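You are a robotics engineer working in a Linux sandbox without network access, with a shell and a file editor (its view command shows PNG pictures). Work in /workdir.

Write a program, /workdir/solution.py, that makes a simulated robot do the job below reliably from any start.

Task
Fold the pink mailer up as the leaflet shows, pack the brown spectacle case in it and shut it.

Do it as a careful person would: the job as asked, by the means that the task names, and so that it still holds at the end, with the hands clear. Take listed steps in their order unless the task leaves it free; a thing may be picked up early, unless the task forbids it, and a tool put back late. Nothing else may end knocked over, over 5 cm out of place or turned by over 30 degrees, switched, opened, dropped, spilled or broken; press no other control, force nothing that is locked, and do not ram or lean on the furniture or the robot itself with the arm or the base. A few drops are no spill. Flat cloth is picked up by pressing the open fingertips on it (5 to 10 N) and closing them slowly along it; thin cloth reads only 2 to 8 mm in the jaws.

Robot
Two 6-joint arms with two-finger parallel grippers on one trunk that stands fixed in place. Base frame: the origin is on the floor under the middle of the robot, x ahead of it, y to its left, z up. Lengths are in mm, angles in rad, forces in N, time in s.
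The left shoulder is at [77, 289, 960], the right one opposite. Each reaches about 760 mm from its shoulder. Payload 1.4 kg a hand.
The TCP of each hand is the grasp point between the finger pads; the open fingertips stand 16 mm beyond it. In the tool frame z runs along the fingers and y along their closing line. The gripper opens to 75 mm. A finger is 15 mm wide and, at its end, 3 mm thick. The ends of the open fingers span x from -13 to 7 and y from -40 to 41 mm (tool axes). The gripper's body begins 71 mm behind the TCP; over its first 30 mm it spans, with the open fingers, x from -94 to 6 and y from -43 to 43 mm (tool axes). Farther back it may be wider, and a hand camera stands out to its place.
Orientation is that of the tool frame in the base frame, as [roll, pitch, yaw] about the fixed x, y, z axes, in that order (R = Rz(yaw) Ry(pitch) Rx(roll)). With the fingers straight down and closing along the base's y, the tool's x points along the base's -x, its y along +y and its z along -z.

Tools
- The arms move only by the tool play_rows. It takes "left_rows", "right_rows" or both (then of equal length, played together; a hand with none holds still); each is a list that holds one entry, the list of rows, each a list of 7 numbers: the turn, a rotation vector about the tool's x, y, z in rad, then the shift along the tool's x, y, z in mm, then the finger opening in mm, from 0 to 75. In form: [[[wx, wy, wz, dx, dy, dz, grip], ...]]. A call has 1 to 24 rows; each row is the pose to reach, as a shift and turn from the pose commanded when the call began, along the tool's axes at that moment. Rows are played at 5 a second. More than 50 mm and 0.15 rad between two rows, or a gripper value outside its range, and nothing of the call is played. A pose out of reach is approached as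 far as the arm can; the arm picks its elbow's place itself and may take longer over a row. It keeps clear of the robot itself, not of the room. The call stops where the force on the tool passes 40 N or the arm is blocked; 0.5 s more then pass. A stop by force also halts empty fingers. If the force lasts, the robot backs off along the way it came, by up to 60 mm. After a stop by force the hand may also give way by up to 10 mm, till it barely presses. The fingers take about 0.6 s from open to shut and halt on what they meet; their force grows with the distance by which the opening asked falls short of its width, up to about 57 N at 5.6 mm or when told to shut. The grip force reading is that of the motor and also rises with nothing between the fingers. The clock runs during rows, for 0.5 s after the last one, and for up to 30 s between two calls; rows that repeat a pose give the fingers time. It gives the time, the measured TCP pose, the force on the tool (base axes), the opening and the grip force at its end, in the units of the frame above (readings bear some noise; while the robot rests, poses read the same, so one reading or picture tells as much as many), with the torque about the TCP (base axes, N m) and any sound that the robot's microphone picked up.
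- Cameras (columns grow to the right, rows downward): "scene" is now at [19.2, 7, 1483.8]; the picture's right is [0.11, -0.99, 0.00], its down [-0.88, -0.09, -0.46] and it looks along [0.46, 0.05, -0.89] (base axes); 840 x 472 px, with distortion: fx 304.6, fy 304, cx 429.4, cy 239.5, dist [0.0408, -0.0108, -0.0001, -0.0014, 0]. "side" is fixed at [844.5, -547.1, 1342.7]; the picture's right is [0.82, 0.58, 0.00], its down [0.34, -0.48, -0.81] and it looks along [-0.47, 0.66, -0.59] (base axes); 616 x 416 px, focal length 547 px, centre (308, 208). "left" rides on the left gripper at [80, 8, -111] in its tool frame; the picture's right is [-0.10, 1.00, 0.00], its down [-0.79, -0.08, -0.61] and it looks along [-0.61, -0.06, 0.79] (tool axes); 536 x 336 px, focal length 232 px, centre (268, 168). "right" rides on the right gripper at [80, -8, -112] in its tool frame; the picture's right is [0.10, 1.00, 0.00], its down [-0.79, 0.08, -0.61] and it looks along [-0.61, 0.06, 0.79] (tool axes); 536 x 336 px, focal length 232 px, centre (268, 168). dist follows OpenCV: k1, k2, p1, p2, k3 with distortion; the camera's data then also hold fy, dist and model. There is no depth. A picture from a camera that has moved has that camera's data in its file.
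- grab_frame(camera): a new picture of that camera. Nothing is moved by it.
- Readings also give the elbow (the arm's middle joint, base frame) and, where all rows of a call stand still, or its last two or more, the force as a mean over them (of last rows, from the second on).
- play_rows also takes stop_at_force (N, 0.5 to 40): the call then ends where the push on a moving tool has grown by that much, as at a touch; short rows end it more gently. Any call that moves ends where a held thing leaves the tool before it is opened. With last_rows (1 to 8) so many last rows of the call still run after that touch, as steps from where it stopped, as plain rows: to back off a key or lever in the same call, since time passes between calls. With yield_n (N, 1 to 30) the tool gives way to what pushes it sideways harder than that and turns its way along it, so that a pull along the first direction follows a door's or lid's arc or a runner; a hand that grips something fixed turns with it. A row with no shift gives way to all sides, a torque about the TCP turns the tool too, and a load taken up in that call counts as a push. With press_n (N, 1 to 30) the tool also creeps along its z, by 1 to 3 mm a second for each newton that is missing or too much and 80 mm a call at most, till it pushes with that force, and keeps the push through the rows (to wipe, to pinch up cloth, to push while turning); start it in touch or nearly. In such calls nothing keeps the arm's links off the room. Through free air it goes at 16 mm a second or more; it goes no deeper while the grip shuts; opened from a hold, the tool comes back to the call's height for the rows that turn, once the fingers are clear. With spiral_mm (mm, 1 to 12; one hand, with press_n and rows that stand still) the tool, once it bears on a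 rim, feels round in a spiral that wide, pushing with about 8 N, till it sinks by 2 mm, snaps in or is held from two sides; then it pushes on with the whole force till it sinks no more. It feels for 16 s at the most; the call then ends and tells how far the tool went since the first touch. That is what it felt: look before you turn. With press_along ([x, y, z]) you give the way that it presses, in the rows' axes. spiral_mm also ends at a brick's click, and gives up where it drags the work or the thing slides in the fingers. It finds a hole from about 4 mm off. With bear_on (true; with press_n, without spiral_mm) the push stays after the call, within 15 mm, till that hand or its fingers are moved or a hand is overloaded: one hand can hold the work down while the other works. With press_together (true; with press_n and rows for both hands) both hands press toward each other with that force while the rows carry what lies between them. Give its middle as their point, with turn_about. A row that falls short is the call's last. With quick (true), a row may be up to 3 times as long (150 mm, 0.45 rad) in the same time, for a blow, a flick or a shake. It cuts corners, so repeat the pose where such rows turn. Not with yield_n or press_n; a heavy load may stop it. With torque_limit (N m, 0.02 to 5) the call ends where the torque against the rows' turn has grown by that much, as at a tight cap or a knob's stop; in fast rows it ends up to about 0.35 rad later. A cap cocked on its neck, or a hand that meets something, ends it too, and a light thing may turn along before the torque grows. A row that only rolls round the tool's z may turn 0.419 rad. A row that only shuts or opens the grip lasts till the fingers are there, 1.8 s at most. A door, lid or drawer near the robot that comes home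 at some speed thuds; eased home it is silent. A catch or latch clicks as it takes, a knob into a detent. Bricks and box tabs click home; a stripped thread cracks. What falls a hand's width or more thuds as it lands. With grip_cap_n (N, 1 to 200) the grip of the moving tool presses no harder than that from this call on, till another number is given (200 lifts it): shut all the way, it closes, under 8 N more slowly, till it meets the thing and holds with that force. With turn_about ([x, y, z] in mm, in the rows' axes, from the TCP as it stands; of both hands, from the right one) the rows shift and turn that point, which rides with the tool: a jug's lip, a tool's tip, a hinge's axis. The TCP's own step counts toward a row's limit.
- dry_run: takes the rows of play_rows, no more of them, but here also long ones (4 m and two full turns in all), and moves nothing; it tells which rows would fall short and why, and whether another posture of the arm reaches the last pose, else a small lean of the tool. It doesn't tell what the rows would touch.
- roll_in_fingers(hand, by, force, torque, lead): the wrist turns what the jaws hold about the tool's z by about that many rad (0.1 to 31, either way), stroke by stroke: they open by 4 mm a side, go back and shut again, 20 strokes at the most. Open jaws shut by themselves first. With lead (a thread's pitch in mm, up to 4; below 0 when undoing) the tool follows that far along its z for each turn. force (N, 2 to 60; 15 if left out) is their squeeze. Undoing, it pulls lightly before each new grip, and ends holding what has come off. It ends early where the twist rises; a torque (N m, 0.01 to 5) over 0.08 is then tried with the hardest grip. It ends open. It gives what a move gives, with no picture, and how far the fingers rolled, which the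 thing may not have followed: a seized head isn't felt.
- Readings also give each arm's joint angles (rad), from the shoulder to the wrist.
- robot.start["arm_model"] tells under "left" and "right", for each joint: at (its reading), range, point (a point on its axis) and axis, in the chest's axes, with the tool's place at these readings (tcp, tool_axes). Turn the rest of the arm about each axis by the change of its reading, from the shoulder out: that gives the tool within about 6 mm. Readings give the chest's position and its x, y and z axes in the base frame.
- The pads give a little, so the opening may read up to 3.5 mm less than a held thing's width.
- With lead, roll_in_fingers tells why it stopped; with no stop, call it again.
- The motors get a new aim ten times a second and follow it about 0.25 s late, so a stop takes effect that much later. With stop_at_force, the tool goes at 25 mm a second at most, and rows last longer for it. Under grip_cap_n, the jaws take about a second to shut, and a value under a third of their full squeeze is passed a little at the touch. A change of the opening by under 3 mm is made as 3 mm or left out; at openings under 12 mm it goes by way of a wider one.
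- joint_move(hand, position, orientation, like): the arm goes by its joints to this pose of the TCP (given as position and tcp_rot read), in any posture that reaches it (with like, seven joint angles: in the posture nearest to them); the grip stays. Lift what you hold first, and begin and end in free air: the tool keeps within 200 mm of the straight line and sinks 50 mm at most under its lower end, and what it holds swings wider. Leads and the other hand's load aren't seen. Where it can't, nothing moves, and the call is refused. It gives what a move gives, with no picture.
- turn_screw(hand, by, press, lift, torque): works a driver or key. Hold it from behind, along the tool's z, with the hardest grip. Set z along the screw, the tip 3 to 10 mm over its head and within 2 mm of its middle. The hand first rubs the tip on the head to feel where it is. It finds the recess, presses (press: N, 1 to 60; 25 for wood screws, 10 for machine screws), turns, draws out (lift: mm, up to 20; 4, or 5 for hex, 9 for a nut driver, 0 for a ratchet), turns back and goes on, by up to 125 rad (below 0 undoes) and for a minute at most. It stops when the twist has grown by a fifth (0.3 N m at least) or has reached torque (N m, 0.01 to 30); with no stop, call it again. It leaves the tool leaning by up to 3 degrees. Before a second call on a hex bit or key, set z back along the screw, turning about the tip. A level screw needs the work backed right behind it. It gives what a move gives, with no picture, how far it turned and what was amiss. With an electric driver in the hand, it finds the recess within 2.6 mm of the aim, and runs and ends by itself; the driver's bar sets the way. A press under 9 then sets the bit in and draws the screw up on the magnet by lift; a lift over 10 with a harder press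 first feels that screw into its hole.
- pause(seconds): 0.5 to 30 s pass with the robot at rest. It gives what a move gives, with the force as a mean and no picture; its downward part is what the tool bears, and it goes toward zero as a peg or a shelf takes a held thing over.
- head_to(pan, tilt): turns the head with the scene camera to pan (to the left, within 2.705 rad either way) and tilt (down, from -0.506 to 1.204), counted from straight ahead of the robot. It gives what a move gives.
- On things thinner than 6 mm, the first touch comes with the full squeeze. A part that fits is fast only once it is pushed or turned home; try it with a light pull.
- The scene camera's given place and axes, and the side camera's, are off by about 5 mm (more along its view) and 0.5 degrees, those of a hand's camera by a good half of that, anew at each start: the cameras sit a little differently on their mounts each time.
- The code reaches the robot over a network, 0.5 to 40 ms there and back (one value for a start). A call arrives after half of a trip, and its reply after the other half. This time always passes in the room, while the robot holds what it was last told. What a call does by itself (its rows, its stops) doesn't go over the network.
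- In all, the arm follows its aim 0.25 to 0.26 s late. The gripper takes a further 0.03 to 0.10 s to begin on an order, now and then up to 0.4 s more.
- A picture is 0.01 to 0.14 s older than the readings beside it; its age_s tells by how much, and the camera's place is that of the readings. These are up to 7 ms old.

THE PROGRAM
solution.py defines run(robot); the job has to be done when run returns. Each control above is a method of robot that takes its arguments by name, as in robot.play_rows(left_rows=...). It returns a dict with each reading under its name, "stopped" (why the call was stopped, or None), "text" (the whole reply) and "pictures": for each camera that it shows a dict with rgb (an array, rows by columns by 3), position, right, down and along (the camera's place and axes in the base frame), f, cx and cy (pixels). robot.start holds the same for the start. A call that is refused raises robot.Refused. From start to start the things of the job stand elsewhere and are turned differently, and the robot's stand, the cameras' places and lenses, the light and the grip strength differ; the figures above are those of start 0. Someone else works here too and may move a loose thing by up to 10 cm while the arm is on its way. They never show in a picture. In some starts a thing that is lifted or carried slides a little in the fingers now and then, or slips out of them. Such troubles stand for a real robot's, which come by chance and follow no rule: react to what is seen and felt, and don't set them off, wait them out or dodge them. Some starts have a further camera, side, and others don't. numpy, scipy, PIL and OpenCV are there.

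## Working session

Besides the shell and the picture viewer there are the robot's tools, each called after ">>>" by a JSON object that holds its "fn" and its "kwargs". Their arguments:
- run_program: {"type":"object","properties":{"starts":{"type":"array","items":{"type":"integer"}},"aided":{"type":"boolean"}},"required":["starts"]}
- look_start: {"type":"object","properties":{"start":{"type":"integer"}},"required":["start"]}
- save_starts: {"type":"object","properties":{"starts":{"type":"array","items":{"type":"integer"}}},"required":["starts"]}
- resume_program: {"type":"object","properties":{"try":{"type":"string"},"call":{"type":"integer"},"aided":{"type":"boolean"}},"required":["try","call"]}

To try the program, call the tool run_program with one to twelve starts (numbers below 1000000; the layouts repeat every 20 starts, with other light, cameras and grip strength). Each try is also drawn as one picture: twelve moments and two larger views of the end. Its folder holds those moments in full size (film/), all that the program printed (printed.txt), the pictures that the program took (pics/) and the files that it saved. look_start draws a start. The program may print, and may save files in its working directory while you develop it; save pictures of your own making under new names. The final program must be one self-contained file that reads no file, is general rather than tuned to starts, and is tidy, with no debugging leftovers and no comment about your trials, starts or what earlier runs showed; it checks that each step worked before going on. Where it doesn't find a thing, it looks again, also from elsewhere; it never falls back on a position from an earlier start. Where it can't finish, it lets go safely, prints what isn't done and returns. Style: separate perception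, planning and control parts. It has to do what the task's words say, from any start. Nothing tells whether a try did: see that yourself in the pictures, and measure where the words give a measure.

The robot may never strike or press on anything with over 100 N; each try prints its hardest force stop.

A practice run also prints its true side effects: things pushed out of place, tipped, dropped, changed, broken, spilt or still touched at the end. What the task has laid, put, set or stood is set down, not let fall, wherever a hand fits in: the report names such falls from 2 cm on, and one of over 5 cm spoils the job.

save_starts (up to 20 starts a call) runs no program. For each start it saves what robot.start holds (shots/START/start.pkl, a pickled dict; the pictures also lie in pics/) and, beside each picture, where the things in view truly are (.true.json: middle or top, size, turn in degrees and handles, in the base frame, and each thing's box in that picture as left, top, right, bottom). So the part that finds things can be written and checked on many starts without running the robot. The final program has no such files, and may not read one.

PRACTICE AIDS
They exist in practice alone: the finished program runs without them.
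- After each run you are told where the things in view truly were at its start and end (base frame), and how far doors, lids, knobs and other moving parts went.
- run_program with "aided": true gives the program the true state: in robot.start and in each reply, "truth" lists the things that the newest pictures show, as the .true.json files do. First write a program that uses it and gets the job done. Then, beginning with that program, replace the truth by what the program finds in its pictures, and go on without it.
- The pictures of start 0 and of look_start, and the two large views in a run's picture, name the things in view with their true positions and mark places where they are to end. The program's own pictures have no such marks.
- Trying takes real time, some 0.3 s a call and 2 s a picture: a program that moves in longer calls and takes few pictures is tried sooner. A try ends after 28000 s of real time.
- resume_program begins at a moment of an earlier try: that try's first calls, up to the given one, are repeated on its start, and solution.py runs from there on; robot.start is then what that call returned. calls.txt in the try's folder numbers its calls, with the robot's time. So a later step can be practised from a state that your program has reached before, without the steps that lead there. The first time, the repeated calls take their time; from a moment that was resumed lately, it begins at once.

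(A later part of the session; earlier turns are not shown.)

View /tmp/a.png

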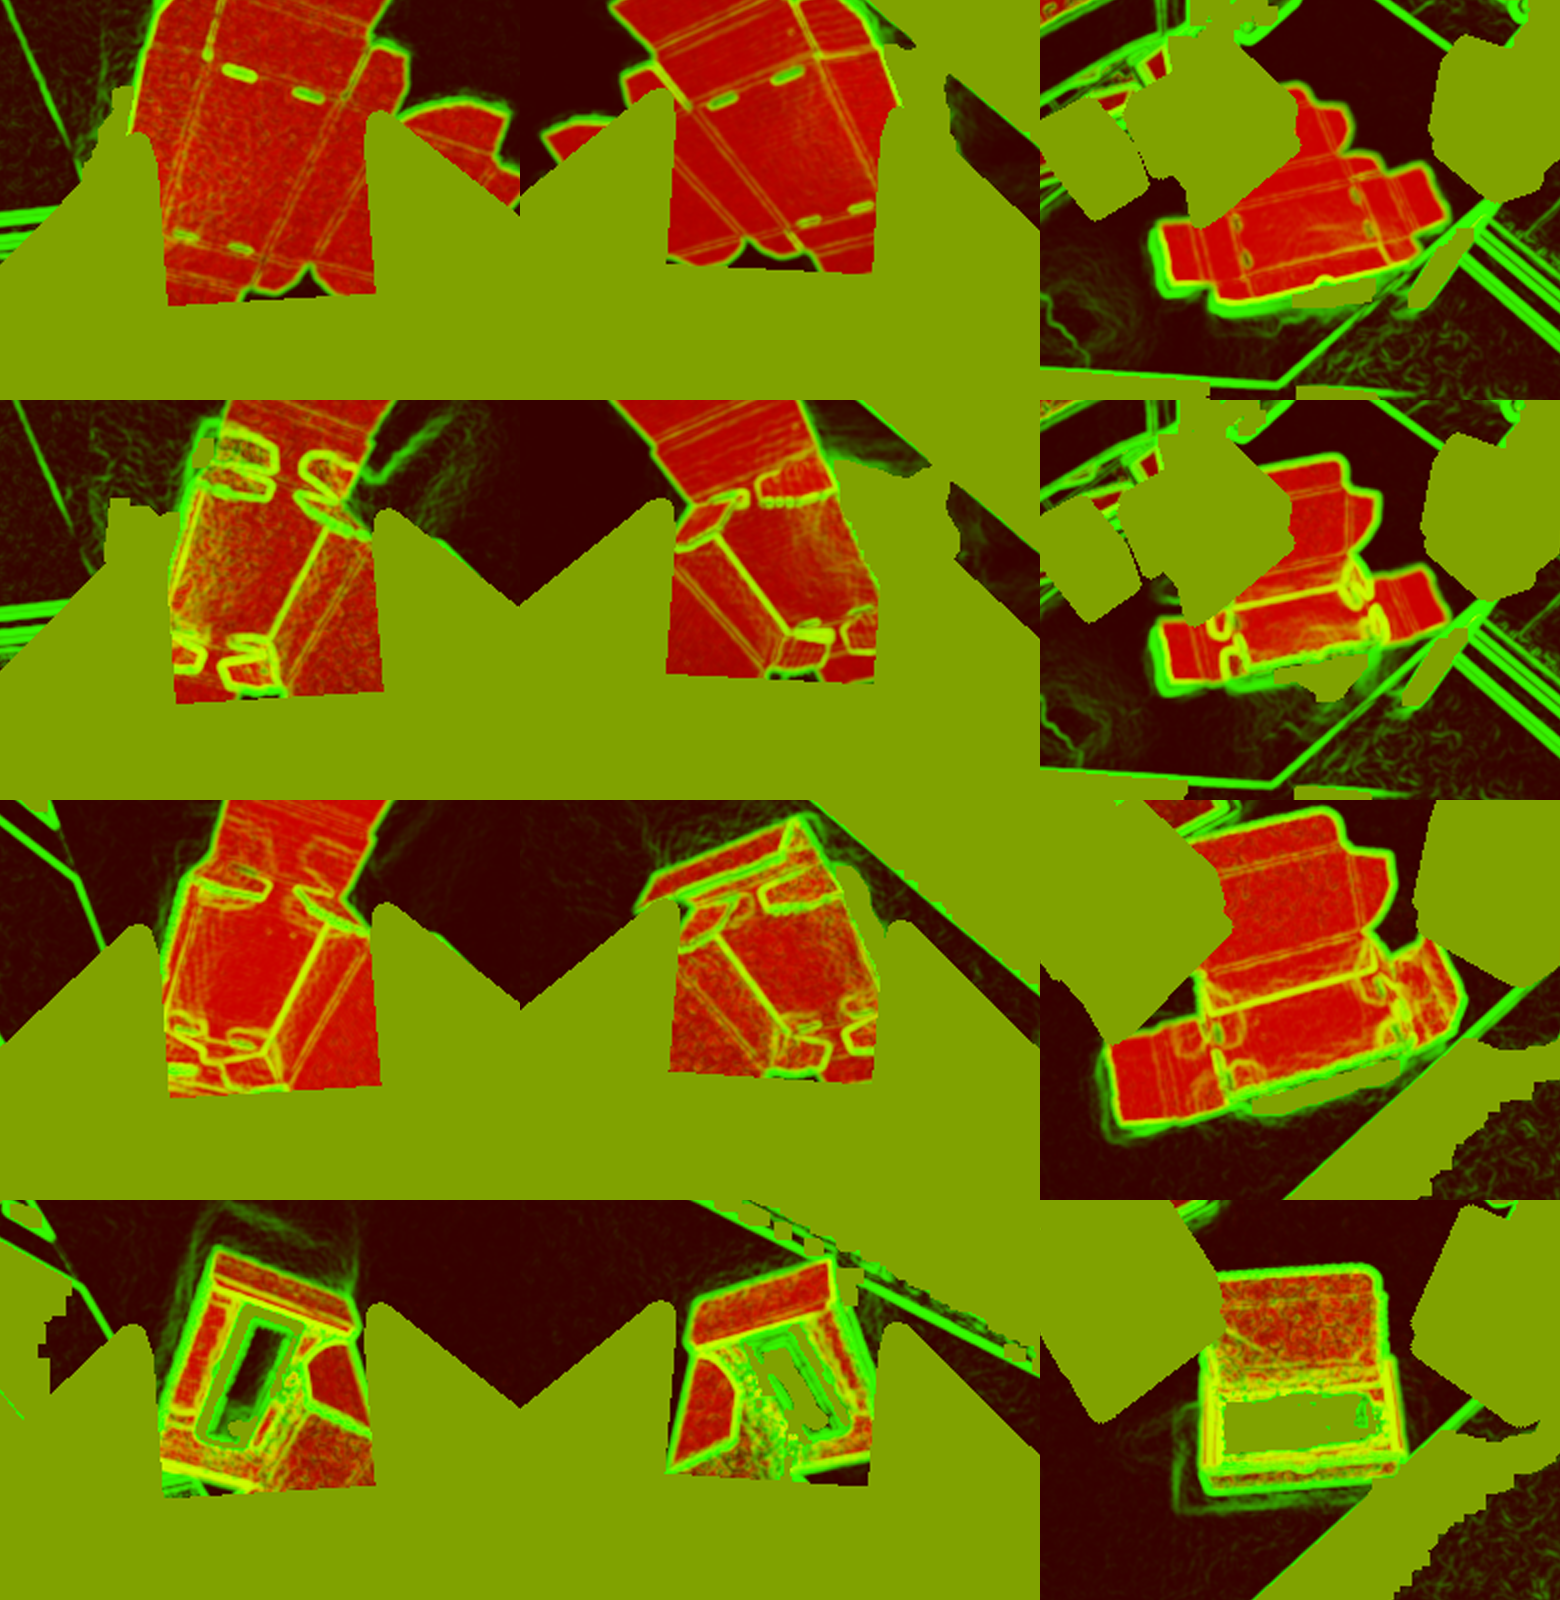

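```bash
cd /workdir/src; wc -l *.py; cat p4_vision.py
```

```text
    78 chk.py
   110 dbg.py
    10 dbg_run.py
    54 dry.py
     2 lib.py
    87 p1_maths.py
   132 p2_model.py
    92 p3_arm.py
   370 p4_vision.py
   238 p5_control.py
   543 p6_plan.py
   151 p7_job.py
   407 p8_steps.py
    62 p9_main.py
     1 x_a.py
     5 x_b.py
    24 x_cal.py
  2366 total

# ------------------------------------------------------------------ perception


def image_of(picture, points):
    """The pixels at which points in the camera's frame show."""
    depth = np.maximum(points[..., 2], 1)
    x, y = points[..., 0] / depth, points[..., 1] / depth
    if "dist" in picture:
        k1, k2, p1, p2 = picture["dist"][:4]
        r2 = np.minimum(x * x + y * y, 4)
        gain = 1 + k1 * r2 + k2 * r2 * r2
        x, y = (x * gain + 2 * p1 * x * y + p2 * (r2 + 2 * x * x),
                y * gain + p1 * (r2 + 2 * y * y) + 2 * p2 * x * y)
    return np.stack([picture["cx"] + picture["f"] * x,
                     picture["cy"] + picture.get("fy", picture["f"]) * y], -1) - 0.5


class View:
    """One picture with its camera."""

    def __init__(self, picture, camera, table_colour=None):
        self.picture, self.camera, self.slack = picture, camera, np.full(6, 1e-3)
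        self.rgb = cv2.GaussianBlur(picture["rgb"].astype(np.float32), (0, 0), 0.7) + 4
        self.chroma = np.log(self.rgb[..., [0, 2]] / self.rgb[..., [1]])
        self.free = np.ones(self.rgb.shape[:2], np.uint8)
        self.glare = np.clip((self.rgb - 250) / 6, 0, 1)
        self.table_colour = self.find_table_colour() if table_colour is None else table_colour
        red, blue = np.moveaxis(self.chroma - self.table_colour, -1, 0)
        self.red, self.blue = red, blue
        pink = np.minimum(red / 0.2 + self.glare[..., 0], blue / 0.13) - self.glare[..., 1]
        self.pink = np.clip(pink, 0, 1).astype(np.float32)
        self.brown = (red > 0.26) & (blue < -0.06)
        self.tint = 0.7 * self.rgb @ [1, -np.exp(self.table_colour).sum(), 1]
        dark = (self.rgb[..., 1] < 0.4 * np.percentile(self.rgb[..., 1], 90)) & (red < 0.15)
        dark = cv2.morphologyEx(dark.astype(np.uint8), cv2.MORPH_OPEN, np.ones((5, 5)))
        self.free[cv2.dilate(dark, np.ones((3, 3))) > 0] = 0

    def project(self, points):
        return image_of(self.picture, apply(inverse(self.camera), points))

    def hide(self, points):
        """Leaves out the part of the picture that the hull of the points covers."""
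        local = apply(inverse(self.camera), points)
        local = local[local[:, 2] > 10]
        if len(local) > 2:
            hull = cv2.convexHull(np.round(image_of(self.picture, local)).astype(np.int32))
            cv2.fillConvexPoly(self.free, hull, 0)
            cv2.polylines(self.free, [hull], True, 0, 7)

    @staticmethod
    def sample(image, pixels, outside=0.0):
        return map_coordinates(image, [pixels[..., 1], pixels[..., 0]], order=1, cval=outside)

    def from_above(self, image, height=0.0):
        """The image as a map of the table, one cell for each point of GRID."""
        return self.sample(image.astype(np.float32), self.project(GRID + Z * height))

    def find_table_colour(self):
        green = self.from_above(self.rgb[..., 1])
        lit = (green > 0.6 * np.percentile(green[green > 0], 90)) & (self.from_above(self.glare[..., 0]) == 0)
        colours = np.stack([self.from_above(self.chroma[..., k])[lit] for k in (0, 1)], -1)
        colours = colours[np.abs(colours - [0.06, -0.14]).max(1) < 0.16]
        return np.median(colours, 0)


CELL = 4.0
GRID = np.stack(np.meshgrid(np.arange(-100, 1000, CELL), np.arange(-560, 700, CELL), [TABLE_Z],
                            indexing="ij"), -1)[:, :, 0]


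def cell_of(points):
    return (points[..., :2] - GRID[0, 0, :2]) / CELL


def find_blank(view, yaws=range(-180, 180, 3)):
    """Matches the flat blank's shape on the table: its frame and the share of it that is seen."""
    pink = view.from_above(view.pink * view.free, BOARD)
    bare = view.from_above((np.hypot(view.red, view.blue) < 0.1) & (view.rgb[..., 1] > 70)
                           & (view.free > 0), BOARD)
    span = np.arange(-BLANK_REACH - 20, BLANK_REACH + 21, CELL)
    around = np.stack(np.meshgrid(span, span, [0], indexing="ij"), -1)[:, :, 0]
    best = (-np.inf, None)
    for yaw in yaws:
        inside = (panel_at(around @ turn(Z, yaw)) >= 0).astype(np.float32)
        ring = cv2.dilate(inside, np.ones((11, 11))) - inside
        score = (cv2.filter2D(pink, -1, inside - ring, borderType=cv2.BORDER_CONSTANT)
                 - cv2.filter2D(bare, -1, inside, borderType=cv2.BORDER_CONSTANT)) / inside.sum()
        if score.max() > best[0]:
            x, y, _ = GRID[np.unravel_index(score.argmax(), score.shape)]
            best = (score.max(), on_table(x, y, yaw))
    return best[1], best[0]


class Outline:
    """The mailer's edges that a view should show, for a guess at its frame and angles."""

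    def __init__(self, view, frame, angles):
        poses = panel_poses(angles)
        eye = apply(inverse(frame), view.camera[:3, 3])
        facing = np.sign([apply(inverse(p), eye)[2] for p in poses])
        flat = EDGE_POINT + Z * BOARD / 2 * facing[EDGE_PANEL, None]

        def place(points):
            return place_points(poses, EDGE_PANEL, points)

        def show(points):
            return view.project(apply(frame, place(points)))

        pixels = show(flat)
        along = show(flat + 0.5 * np.cross(Z, EDGE_NORMAL)) - pixels
        normals = along[:, ::-1] * [1, -1] / (np.linalg.norm(along, axis=1)[:, None] + 1e-9)
        spread = ((show(flat + 0.5 * EDGE_NORMAL) - pixels) * normals).sum(1) * 2
        normals *= np.sign(spread)[:, None]
        mm_a_pixel = 1 / np.maximum(np.abs(spread), 0.02)[:, None]
        ahead = apply(inverse(view.camera) @ frame, place(flat))[:, 2] > 20
        seen = (ahead & (np.abs(spread) > 0.1) & (view.sample(view.free, pixels) > 0)
                & (first_hit(poses, eye, place(flat - EDGE_NORMAL)) == EDGE_PANEL))
        behind = np.maximum(*[first_hit(poses, eye, place(flat + EDGE_NORMAL * (1 + k * mm_a_pixel)))
                              for k in (1, 3)])
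        self.panel, self.flat, self.behind = EDGE_PANEL[seen], flat[seen], behind[seen]
        self.pixels, self.normals = pixels[seen], normals[seen]


def place_points(poses, panels, points):
    return np.einsum("nij,nj->ni", poses[panels, :3, :3], points) + poses[panels, :3, 3]


def find_pink_rims(view, pixels, normals, reach):
    """Along each normal, the step from pink to something else: whether found, and how far off."""
    steps = np.arange(-reach - 3, reach + 3.1, 0.5)
    line = pixels[:, None] + normals[:, None] * steps[:, None]
    pink, free = view.sample(view.pink, line), view.sample(view.free, line)
    tint = view.sample(view.tint, line)
    inner, outer = (pink[:, :-12] + pink[:, 2:-10]) / 2, (pink[:, 12:] + pink[:, 10:-2]) / 2
    usable = (inner > 0.65) & (outer < 0.45) & (free[:, :-12] > 0) & (free[:, 12:] > 0)
    fall = np.maximum(tint[:, 5:-7] - tint[:, 7:-5], 0) * usable
    offsets = steps[6:-6]
    best = (fall * np.exp(-0.5 * (offsets / reach) ** 2)).argmax(1)
    fall = np.maximum(tint[:, 5:-7] - tint[:, 7:-5], 0) * (np.abs(offsets - offsets[best, None]) <= 2)
    found = usable[np.arange(len(best)), best] & (fall.max(1) > 2.5)
    return found, (fall ** 2 * offsets).sum(1) / ((fall ** 2).sum(1) + 1e-9)


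class Fit:
    """Lays the mailer's outline on one or more views.

    spread is how far its frame may be off (turns, then shifts, in its own axes);
    loose names the angles to fit as well, each with how far it may be off.
    """

    def __init__(self, views, frame, angles, spread, loose=None, reaches=(16, 8, 4, 2.5)):
        self.views, self.start, self.guess, self.loose = views, frame, angles, loose or {}
        spread = np.concatenate([spread, list(self.loose.values())] + [v.slack for v in views])
        self.x = np.zeros(len(spread))
        self.place()
        for reach in reaches:
            matches = [self.match(k, reach) for k in range(len(views))]
            for _ in range(4):
                parts = [self.misses(k, *match[:4]) for k, match in enumerate(matches)]
                miss, slopes = (np.concatenate(part) for part in zip(*parts))
                weighted = slopes.T / (max(reach / 4, 1.0) ** 2 + (2 * miss) ** 2)
                self.information = weighted @ slopes
                self.x -= np.linalg.solve(self.information + np.diag(spread ** -2.0),
                                          weighted @ miss + self.x / spread ** 2)
                self.place()
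        self.share = (np.abs(miss) < 1.2).sum() / max(sum(match[4] for match in matches), 50)
        self.doubt = np.sqrt(np.diag(np.linalg.inv(self.information + np.diag(spread ** -2.0))))

    def place(self):
        frame, folds, cameras = np.split(self.x, [6, 6 + len(self.loose)])
        self.frame = self.start @ nudge(frame)
        self.angles = {**self.guess, **{name: self.guess.get(name, 0) + change
                                        for name, change in zip(self.loose, folds)}}
        self.poses = panel_poses(self.angles)
        self.cameras = [view.camera @ nudge(change)
                        for view, change in zip(self.views, cameras.reshape(-1, 6))]

    def match(self, k, reach):
        """The outline's points that are found in a view, where, and how many were sought."""
        view = self.views[k]
        outline = Outline(view, view.camera @ inverse(self.cameras[k]) @ self.frame, self.angles)
        rim = np.flatnonzero(outline.behind < 0)
        found, offsets = find_pink_rims(view, outline.pixels[rim], outline.normals[rim], reach)
        use = rim[found]
        goals = outline.pixels[use] + outline.normals[use] * offsets[found, None]
        return outline.panel[use], outline.flat[use], goals, outline.normals[use], len(rim)

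    def misses(self, k, panels, flat, goals, normals):
        """By how many pixels the matched points are off, and how that changes with the fit."""
        def off(points):
            return ((image_of(self.views[k].picture, points) - goals) * normals).sum(1)

        def twist(points, gradient):
            return np.c_[np.radians(np.cross(points, gradient)), gradient]

        points, seen_from = place_points(self.poses, panels, flat), inverse(self.cameras[k]) @ self.frame
        local = apply(seen_from, points)
        gradient = np.stack([off(local + 0.1 * e) - off(local) for e in (X, Y, Z)], -1) / 0.1
        slopes = np.zeros((len(points), len(self.x)))
        slopes[:, :6] = twist(points, gradient @ seen_from[:3, :3])
        creases, axes = crease_lines(self.poses)
        for column, j in enumerate(map(NAMES.index, self.loose), 6):
            slopes[:, column] = CARRIES[j, panels] * np.radians(
                np.cross(points - creases[j], slopes[:, 3:6]) @ axes[j])
        first = 6 + len(self.loose) + 6 * k
        slopes[:, first:first + 6] = -twist(local, gradient)
        return off(local), slopes


CORNERS = [np.c_[panel[3], np.zeros(len(panel[3]))] for panel in PANELS.values()]
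P = dict(g0=0.05, c=0.45, r=0.15, prior=12)


class Canvas:
    """What speaks for and against the mailer and its edges at each pixel of a view."""

    def __init__(self, view):
        self.view = view
        brown = cv2.morphologyEx(view.brown.astype(np.uint8), cv2.MORPH_CLOSE, np.ones((5, 5)))
        known = (view.free > 0) & ~((brown > 0) & (cv2.blur(view.red, (5, 5)) > 0.45))
        self.region = ((2 * view.pink - 1) * known * P['r']).astype(np.float32)
        light = np.log(view.rgb[..., 1] + 10)
        slopes = [np.hypot(np.gradient(light, axis=k), 0.3 * np.gradient(view.pink, axis=k)) for k in (0, 1)]
        slopes = np.sqrt([cv2.GaussianBlur(slope ** 2, (0, 0), 0.6) for slope in slopes])
        steep = np.hypot(*slopes)
        self.edges = ((slopes * steep / (steep ** 2 + P['g0'] ** 2) - P['c']) * known).astype(np.float32)

    def facets(self, poses, panels):
        """For each panel its corners' pixels, and its nearness as a linear function of the pixel."""
        result = []
        for index in panels:
            points = apply(inverse(self.view.camera) @ poses[index], CORNERS[index])
            pixels = image_of(self.view.picture, points)
            terms = np.c_[pixels, np.ones(len(pixels))]
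            result.append((index, pixels, np.linalg.solve(terms.T @ terms + 1e-4 * np.eye(3), terms.T @ (1 / points[:, 2]))))
        return result

    @staticmethod
    def paint(labels, nearness, corner, facets):
        for index, pixels, (across, down, level) in facets:
            (left, top), (right, bottom) = np.clip([pixels.min(0) - corner, pixels.max(0) - corner + 2],
                                                   0, labels.shape[::-1]).astype(int)
            if right > left and bottom > top:
                inside = np.zeros((bottom - top, right - left), np.uint8)
                cv2.fillPoly(inside, [np.round((pixels - corner - [left, top]) * 8).astype(np.int32)], 1, shift=3)
                near = (across * (np.arange(left, right) + corner[0])
                        + (down * (np.arange(top, bottom) + corner[1]) + level)[:, None])
                shown = (inside > 0) & (near > nearness[top:bottom, left:right])
                np.copyto(labels[top:bottom, left:right], index + 1, where=shown, casting="unsafe")
                np.copyto(nearness[top:bottom, left:right], near, where=shown, casting="unsafe")
        return labels, nearness

    def scores(self, guesses, moving):
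        """How well each of several sets of panel poses suits the view; they differ in the moving panels."""
        facets = [self.facets(poses, np.flatnonzero(moving)) for poses in guesses]
        pixels = np.vstack([facet[1] for guess in facets for facet in guess])
        (left, top), (right, bottom) = np.clip([pixels.min(0) - 2, pixels.max(0) + 3], 0, self.region.shape[::-1]).astype(int)
        region, (down, across) = self.region[top:bottom, left:right], self.edges[:, top:bottom, left:right]
        region, down, across = region.ravel(), (down[1:] + down[:-1]).ravel() / 2, (across[:, 1:] + across[:, :-1]).ravel() / 2
        shape = (bottom - top, right - left)
        still = self.paint(np.zeros(shape, np.uint8), np.zeros(shape, np.float32), (left, top),
                           self.facets(guesses[0], np.flatnonzero(~moving)))
        scores = []
        for guess in facets:
            labels = self.paint(still[0].copy(), still[1].copy(), (left, top), guess)[0]
            scores.append(region @ (labels > 0).ravel() + down @ (labels[1:] != labels[:-1]).ravel()
                          + across @ (labels[:, 1:] != labels[:, :-1]).ravel())
        return np.array(scores)


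def find_table(view, frame):
    """A map of how far inside the table's top each point of GRID lies."""
    green = view.from_above(view.rgb[..., 1])
    bare = view.from_above(np.hypot(view.red, view.blue) < 0.09) > 0.5
    covered = view.from_above((view.pink > 0.3) | (view.red > 0.25)) > 0.5
    top = (bare & (green > 0.55 * np.percentile(green[bare], 80))) | covered
    top = cv2.morphologyEx(top.astype(np.uint8), cv2.MORPH_CLOSE, np.ones((4, 4)))
    labels = cv2.connectedComponents(cv2.morphologyEx(top, cv2.MORPH_OPEN, np.ones((9, 9))))[1]
    top = binary_fill_holes(labels == labels[tuple(cell_of(frame[:3, 3]).astype(int))])
    return distance_transform_edt(top) * CELL


def least_margin(table, points):
    return map_coordinates(table, cell_of(points).T, order=1).min()


def case_hull():
    """Points on the spectacle case, whose edges are rounded."""
    ball = [(cos(a) * cos(b), sin(a) * cos(b), sin(b))
            for a in range(0, 360, 30) for b in range(-90, 91, 30)]
    return np.array([Z * CASE[2] / 2 + np.sign(np.round(p, 3) + 1e-4) * (CASE / 2 - 11)
                     + np.multiply(p, 11) for p in ball])


CASE_HULL = case_hull()


def find_case(view, near=None):
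    """The spectacle case's frame on the table, fitted to a brown patch; None if none fits."""
    brown = (view.brown & (view.free > 0)).astype(np.uint8)
    brown = cv2.morphologyEx(brown, cv2.MORPH_CLOSE, np.ones((5, 5)))
    count, labels = cv2.connectedComponents(brown)
    cells = view.sample(labels, np.round(view.project(GRID + Z * CASE[2] / 2)))
    ways = np.array([(cos(a), sin(a)) for a in range(0, 360, 10)])
    best = (np.inf, None)
    for label in range(1, count):
        spots = GRID[cells == label][:, :2]
        if not 0.6 < len(spots) * CELL ** 2 / (CASE[0] * CASE[1]) < 3:
            continue
        if near is not None and np.linalg.norm(spots.mean(0) - near[:2]) > 200:
            continue
        extent = (np.argwhere(labels == label)[:, ::-1] @ ways.T).max(0)

        def misses(x):
            return (view.project(apply(on_table(*x), CASE_HULL)) @ ways.T).max(0) - extent

        along = np.linalg.svd(spots - spots.mean(0), full_matrices=False)[2][0]
        x = least_squares(misses, [*spots.mean(0), bearing(along)], loss="soft_l1").x
        scale = np.linalg.norm(on_table(*x)[:3, 3] - view.camera[:3, 3]) / view.picture["f"]
        miss = np.abs(misses(x)).mean() * scale
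        if miss < min(best[0], 7):
            best = (miss, on_table(*x))
    return best[1]


def find_apexes(arm, pictures):
    """The pixels at which the open fingers' dark tips end in the hand's own pictures."""
    grey = np.median([picture["rgb"].mean(-1) for picture in pictures], 0)
    steps = np.stack(np.meshgrid(*[np.arange(-14, 14.1, 0.25)] * 2), -1)
    apexes = []
    for guess in image_of(pictures[0], apply(inverse(arm.mount), APEXES)):
        patch = View.sample(grey, guess + steps)
        dark = steps[patch < np.percentile(patch, [3, 70]).mean()]
        top = dark[dark[:, 1] < dark[:, 1].min() + 1.5]
        apexes.append(guess + [top[:, 0].mean(), top[:, 1].min()])
    return np.array(apexes)


class Sighting:
    """The flat blank as a hand's camera saw it."""

    def __init__(self, joints, view, fit):
        self.joints, self.picture = joints, view.picture
        self.blank = inverse(view.camera) @ fit.frame
        doubt = (4 * np.linalg.inv(fit.information[:6, :6] + 1e-6 * np.eye(6))
                 + np.diag([0.15] * 3 + [0.7] * 3) ** 2)
        self.weight = np.linalg.cholesky(np.linalg.inv(doubt)).T


def calibrate(arms, sightings, frame):
    """Finds both arms' errors from their sightings of the blank, and returns its frame."""
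    apexes = {side: find_apexes(arm, [s.picture for s in sightings[side]])
              for side, arm in arms.items()}

    def misses(x):
        now, result = frame @ nudge(np.r_[0, 0, x[:3], 0]), [x[:3] / [3, 10, 10]]
        for (side, arm), errors in zip(arms.items(), x[3:].reshape(2, -1)):
            arm.errors = errors
            tips = image_of(sightings[side][0].picture, apply(inverse(arm.true_mount()), APEXES))
            result += [errors / arm.ERROR_SPREAD, (tips - apexes[side]).ravel() / 0.5]
            result += [s.weight @ difference(s.blank, inverse(arm.true_camera(s.joints)) @ now)
                       for s in sightings[side]]
        return np.concatenate(result)

    guess = np.zeros(3 + 2 * len(Arm.ERROR_SPREAD))
    best = least_squares(misses, guess, loss="soft_l1", f_scale=2, max_nfev=15).x
    return frame @ nudge(np.r_[0, 0, best[:3], 0]), np.sqrt(np.mean(misses(best) ** 2))
```

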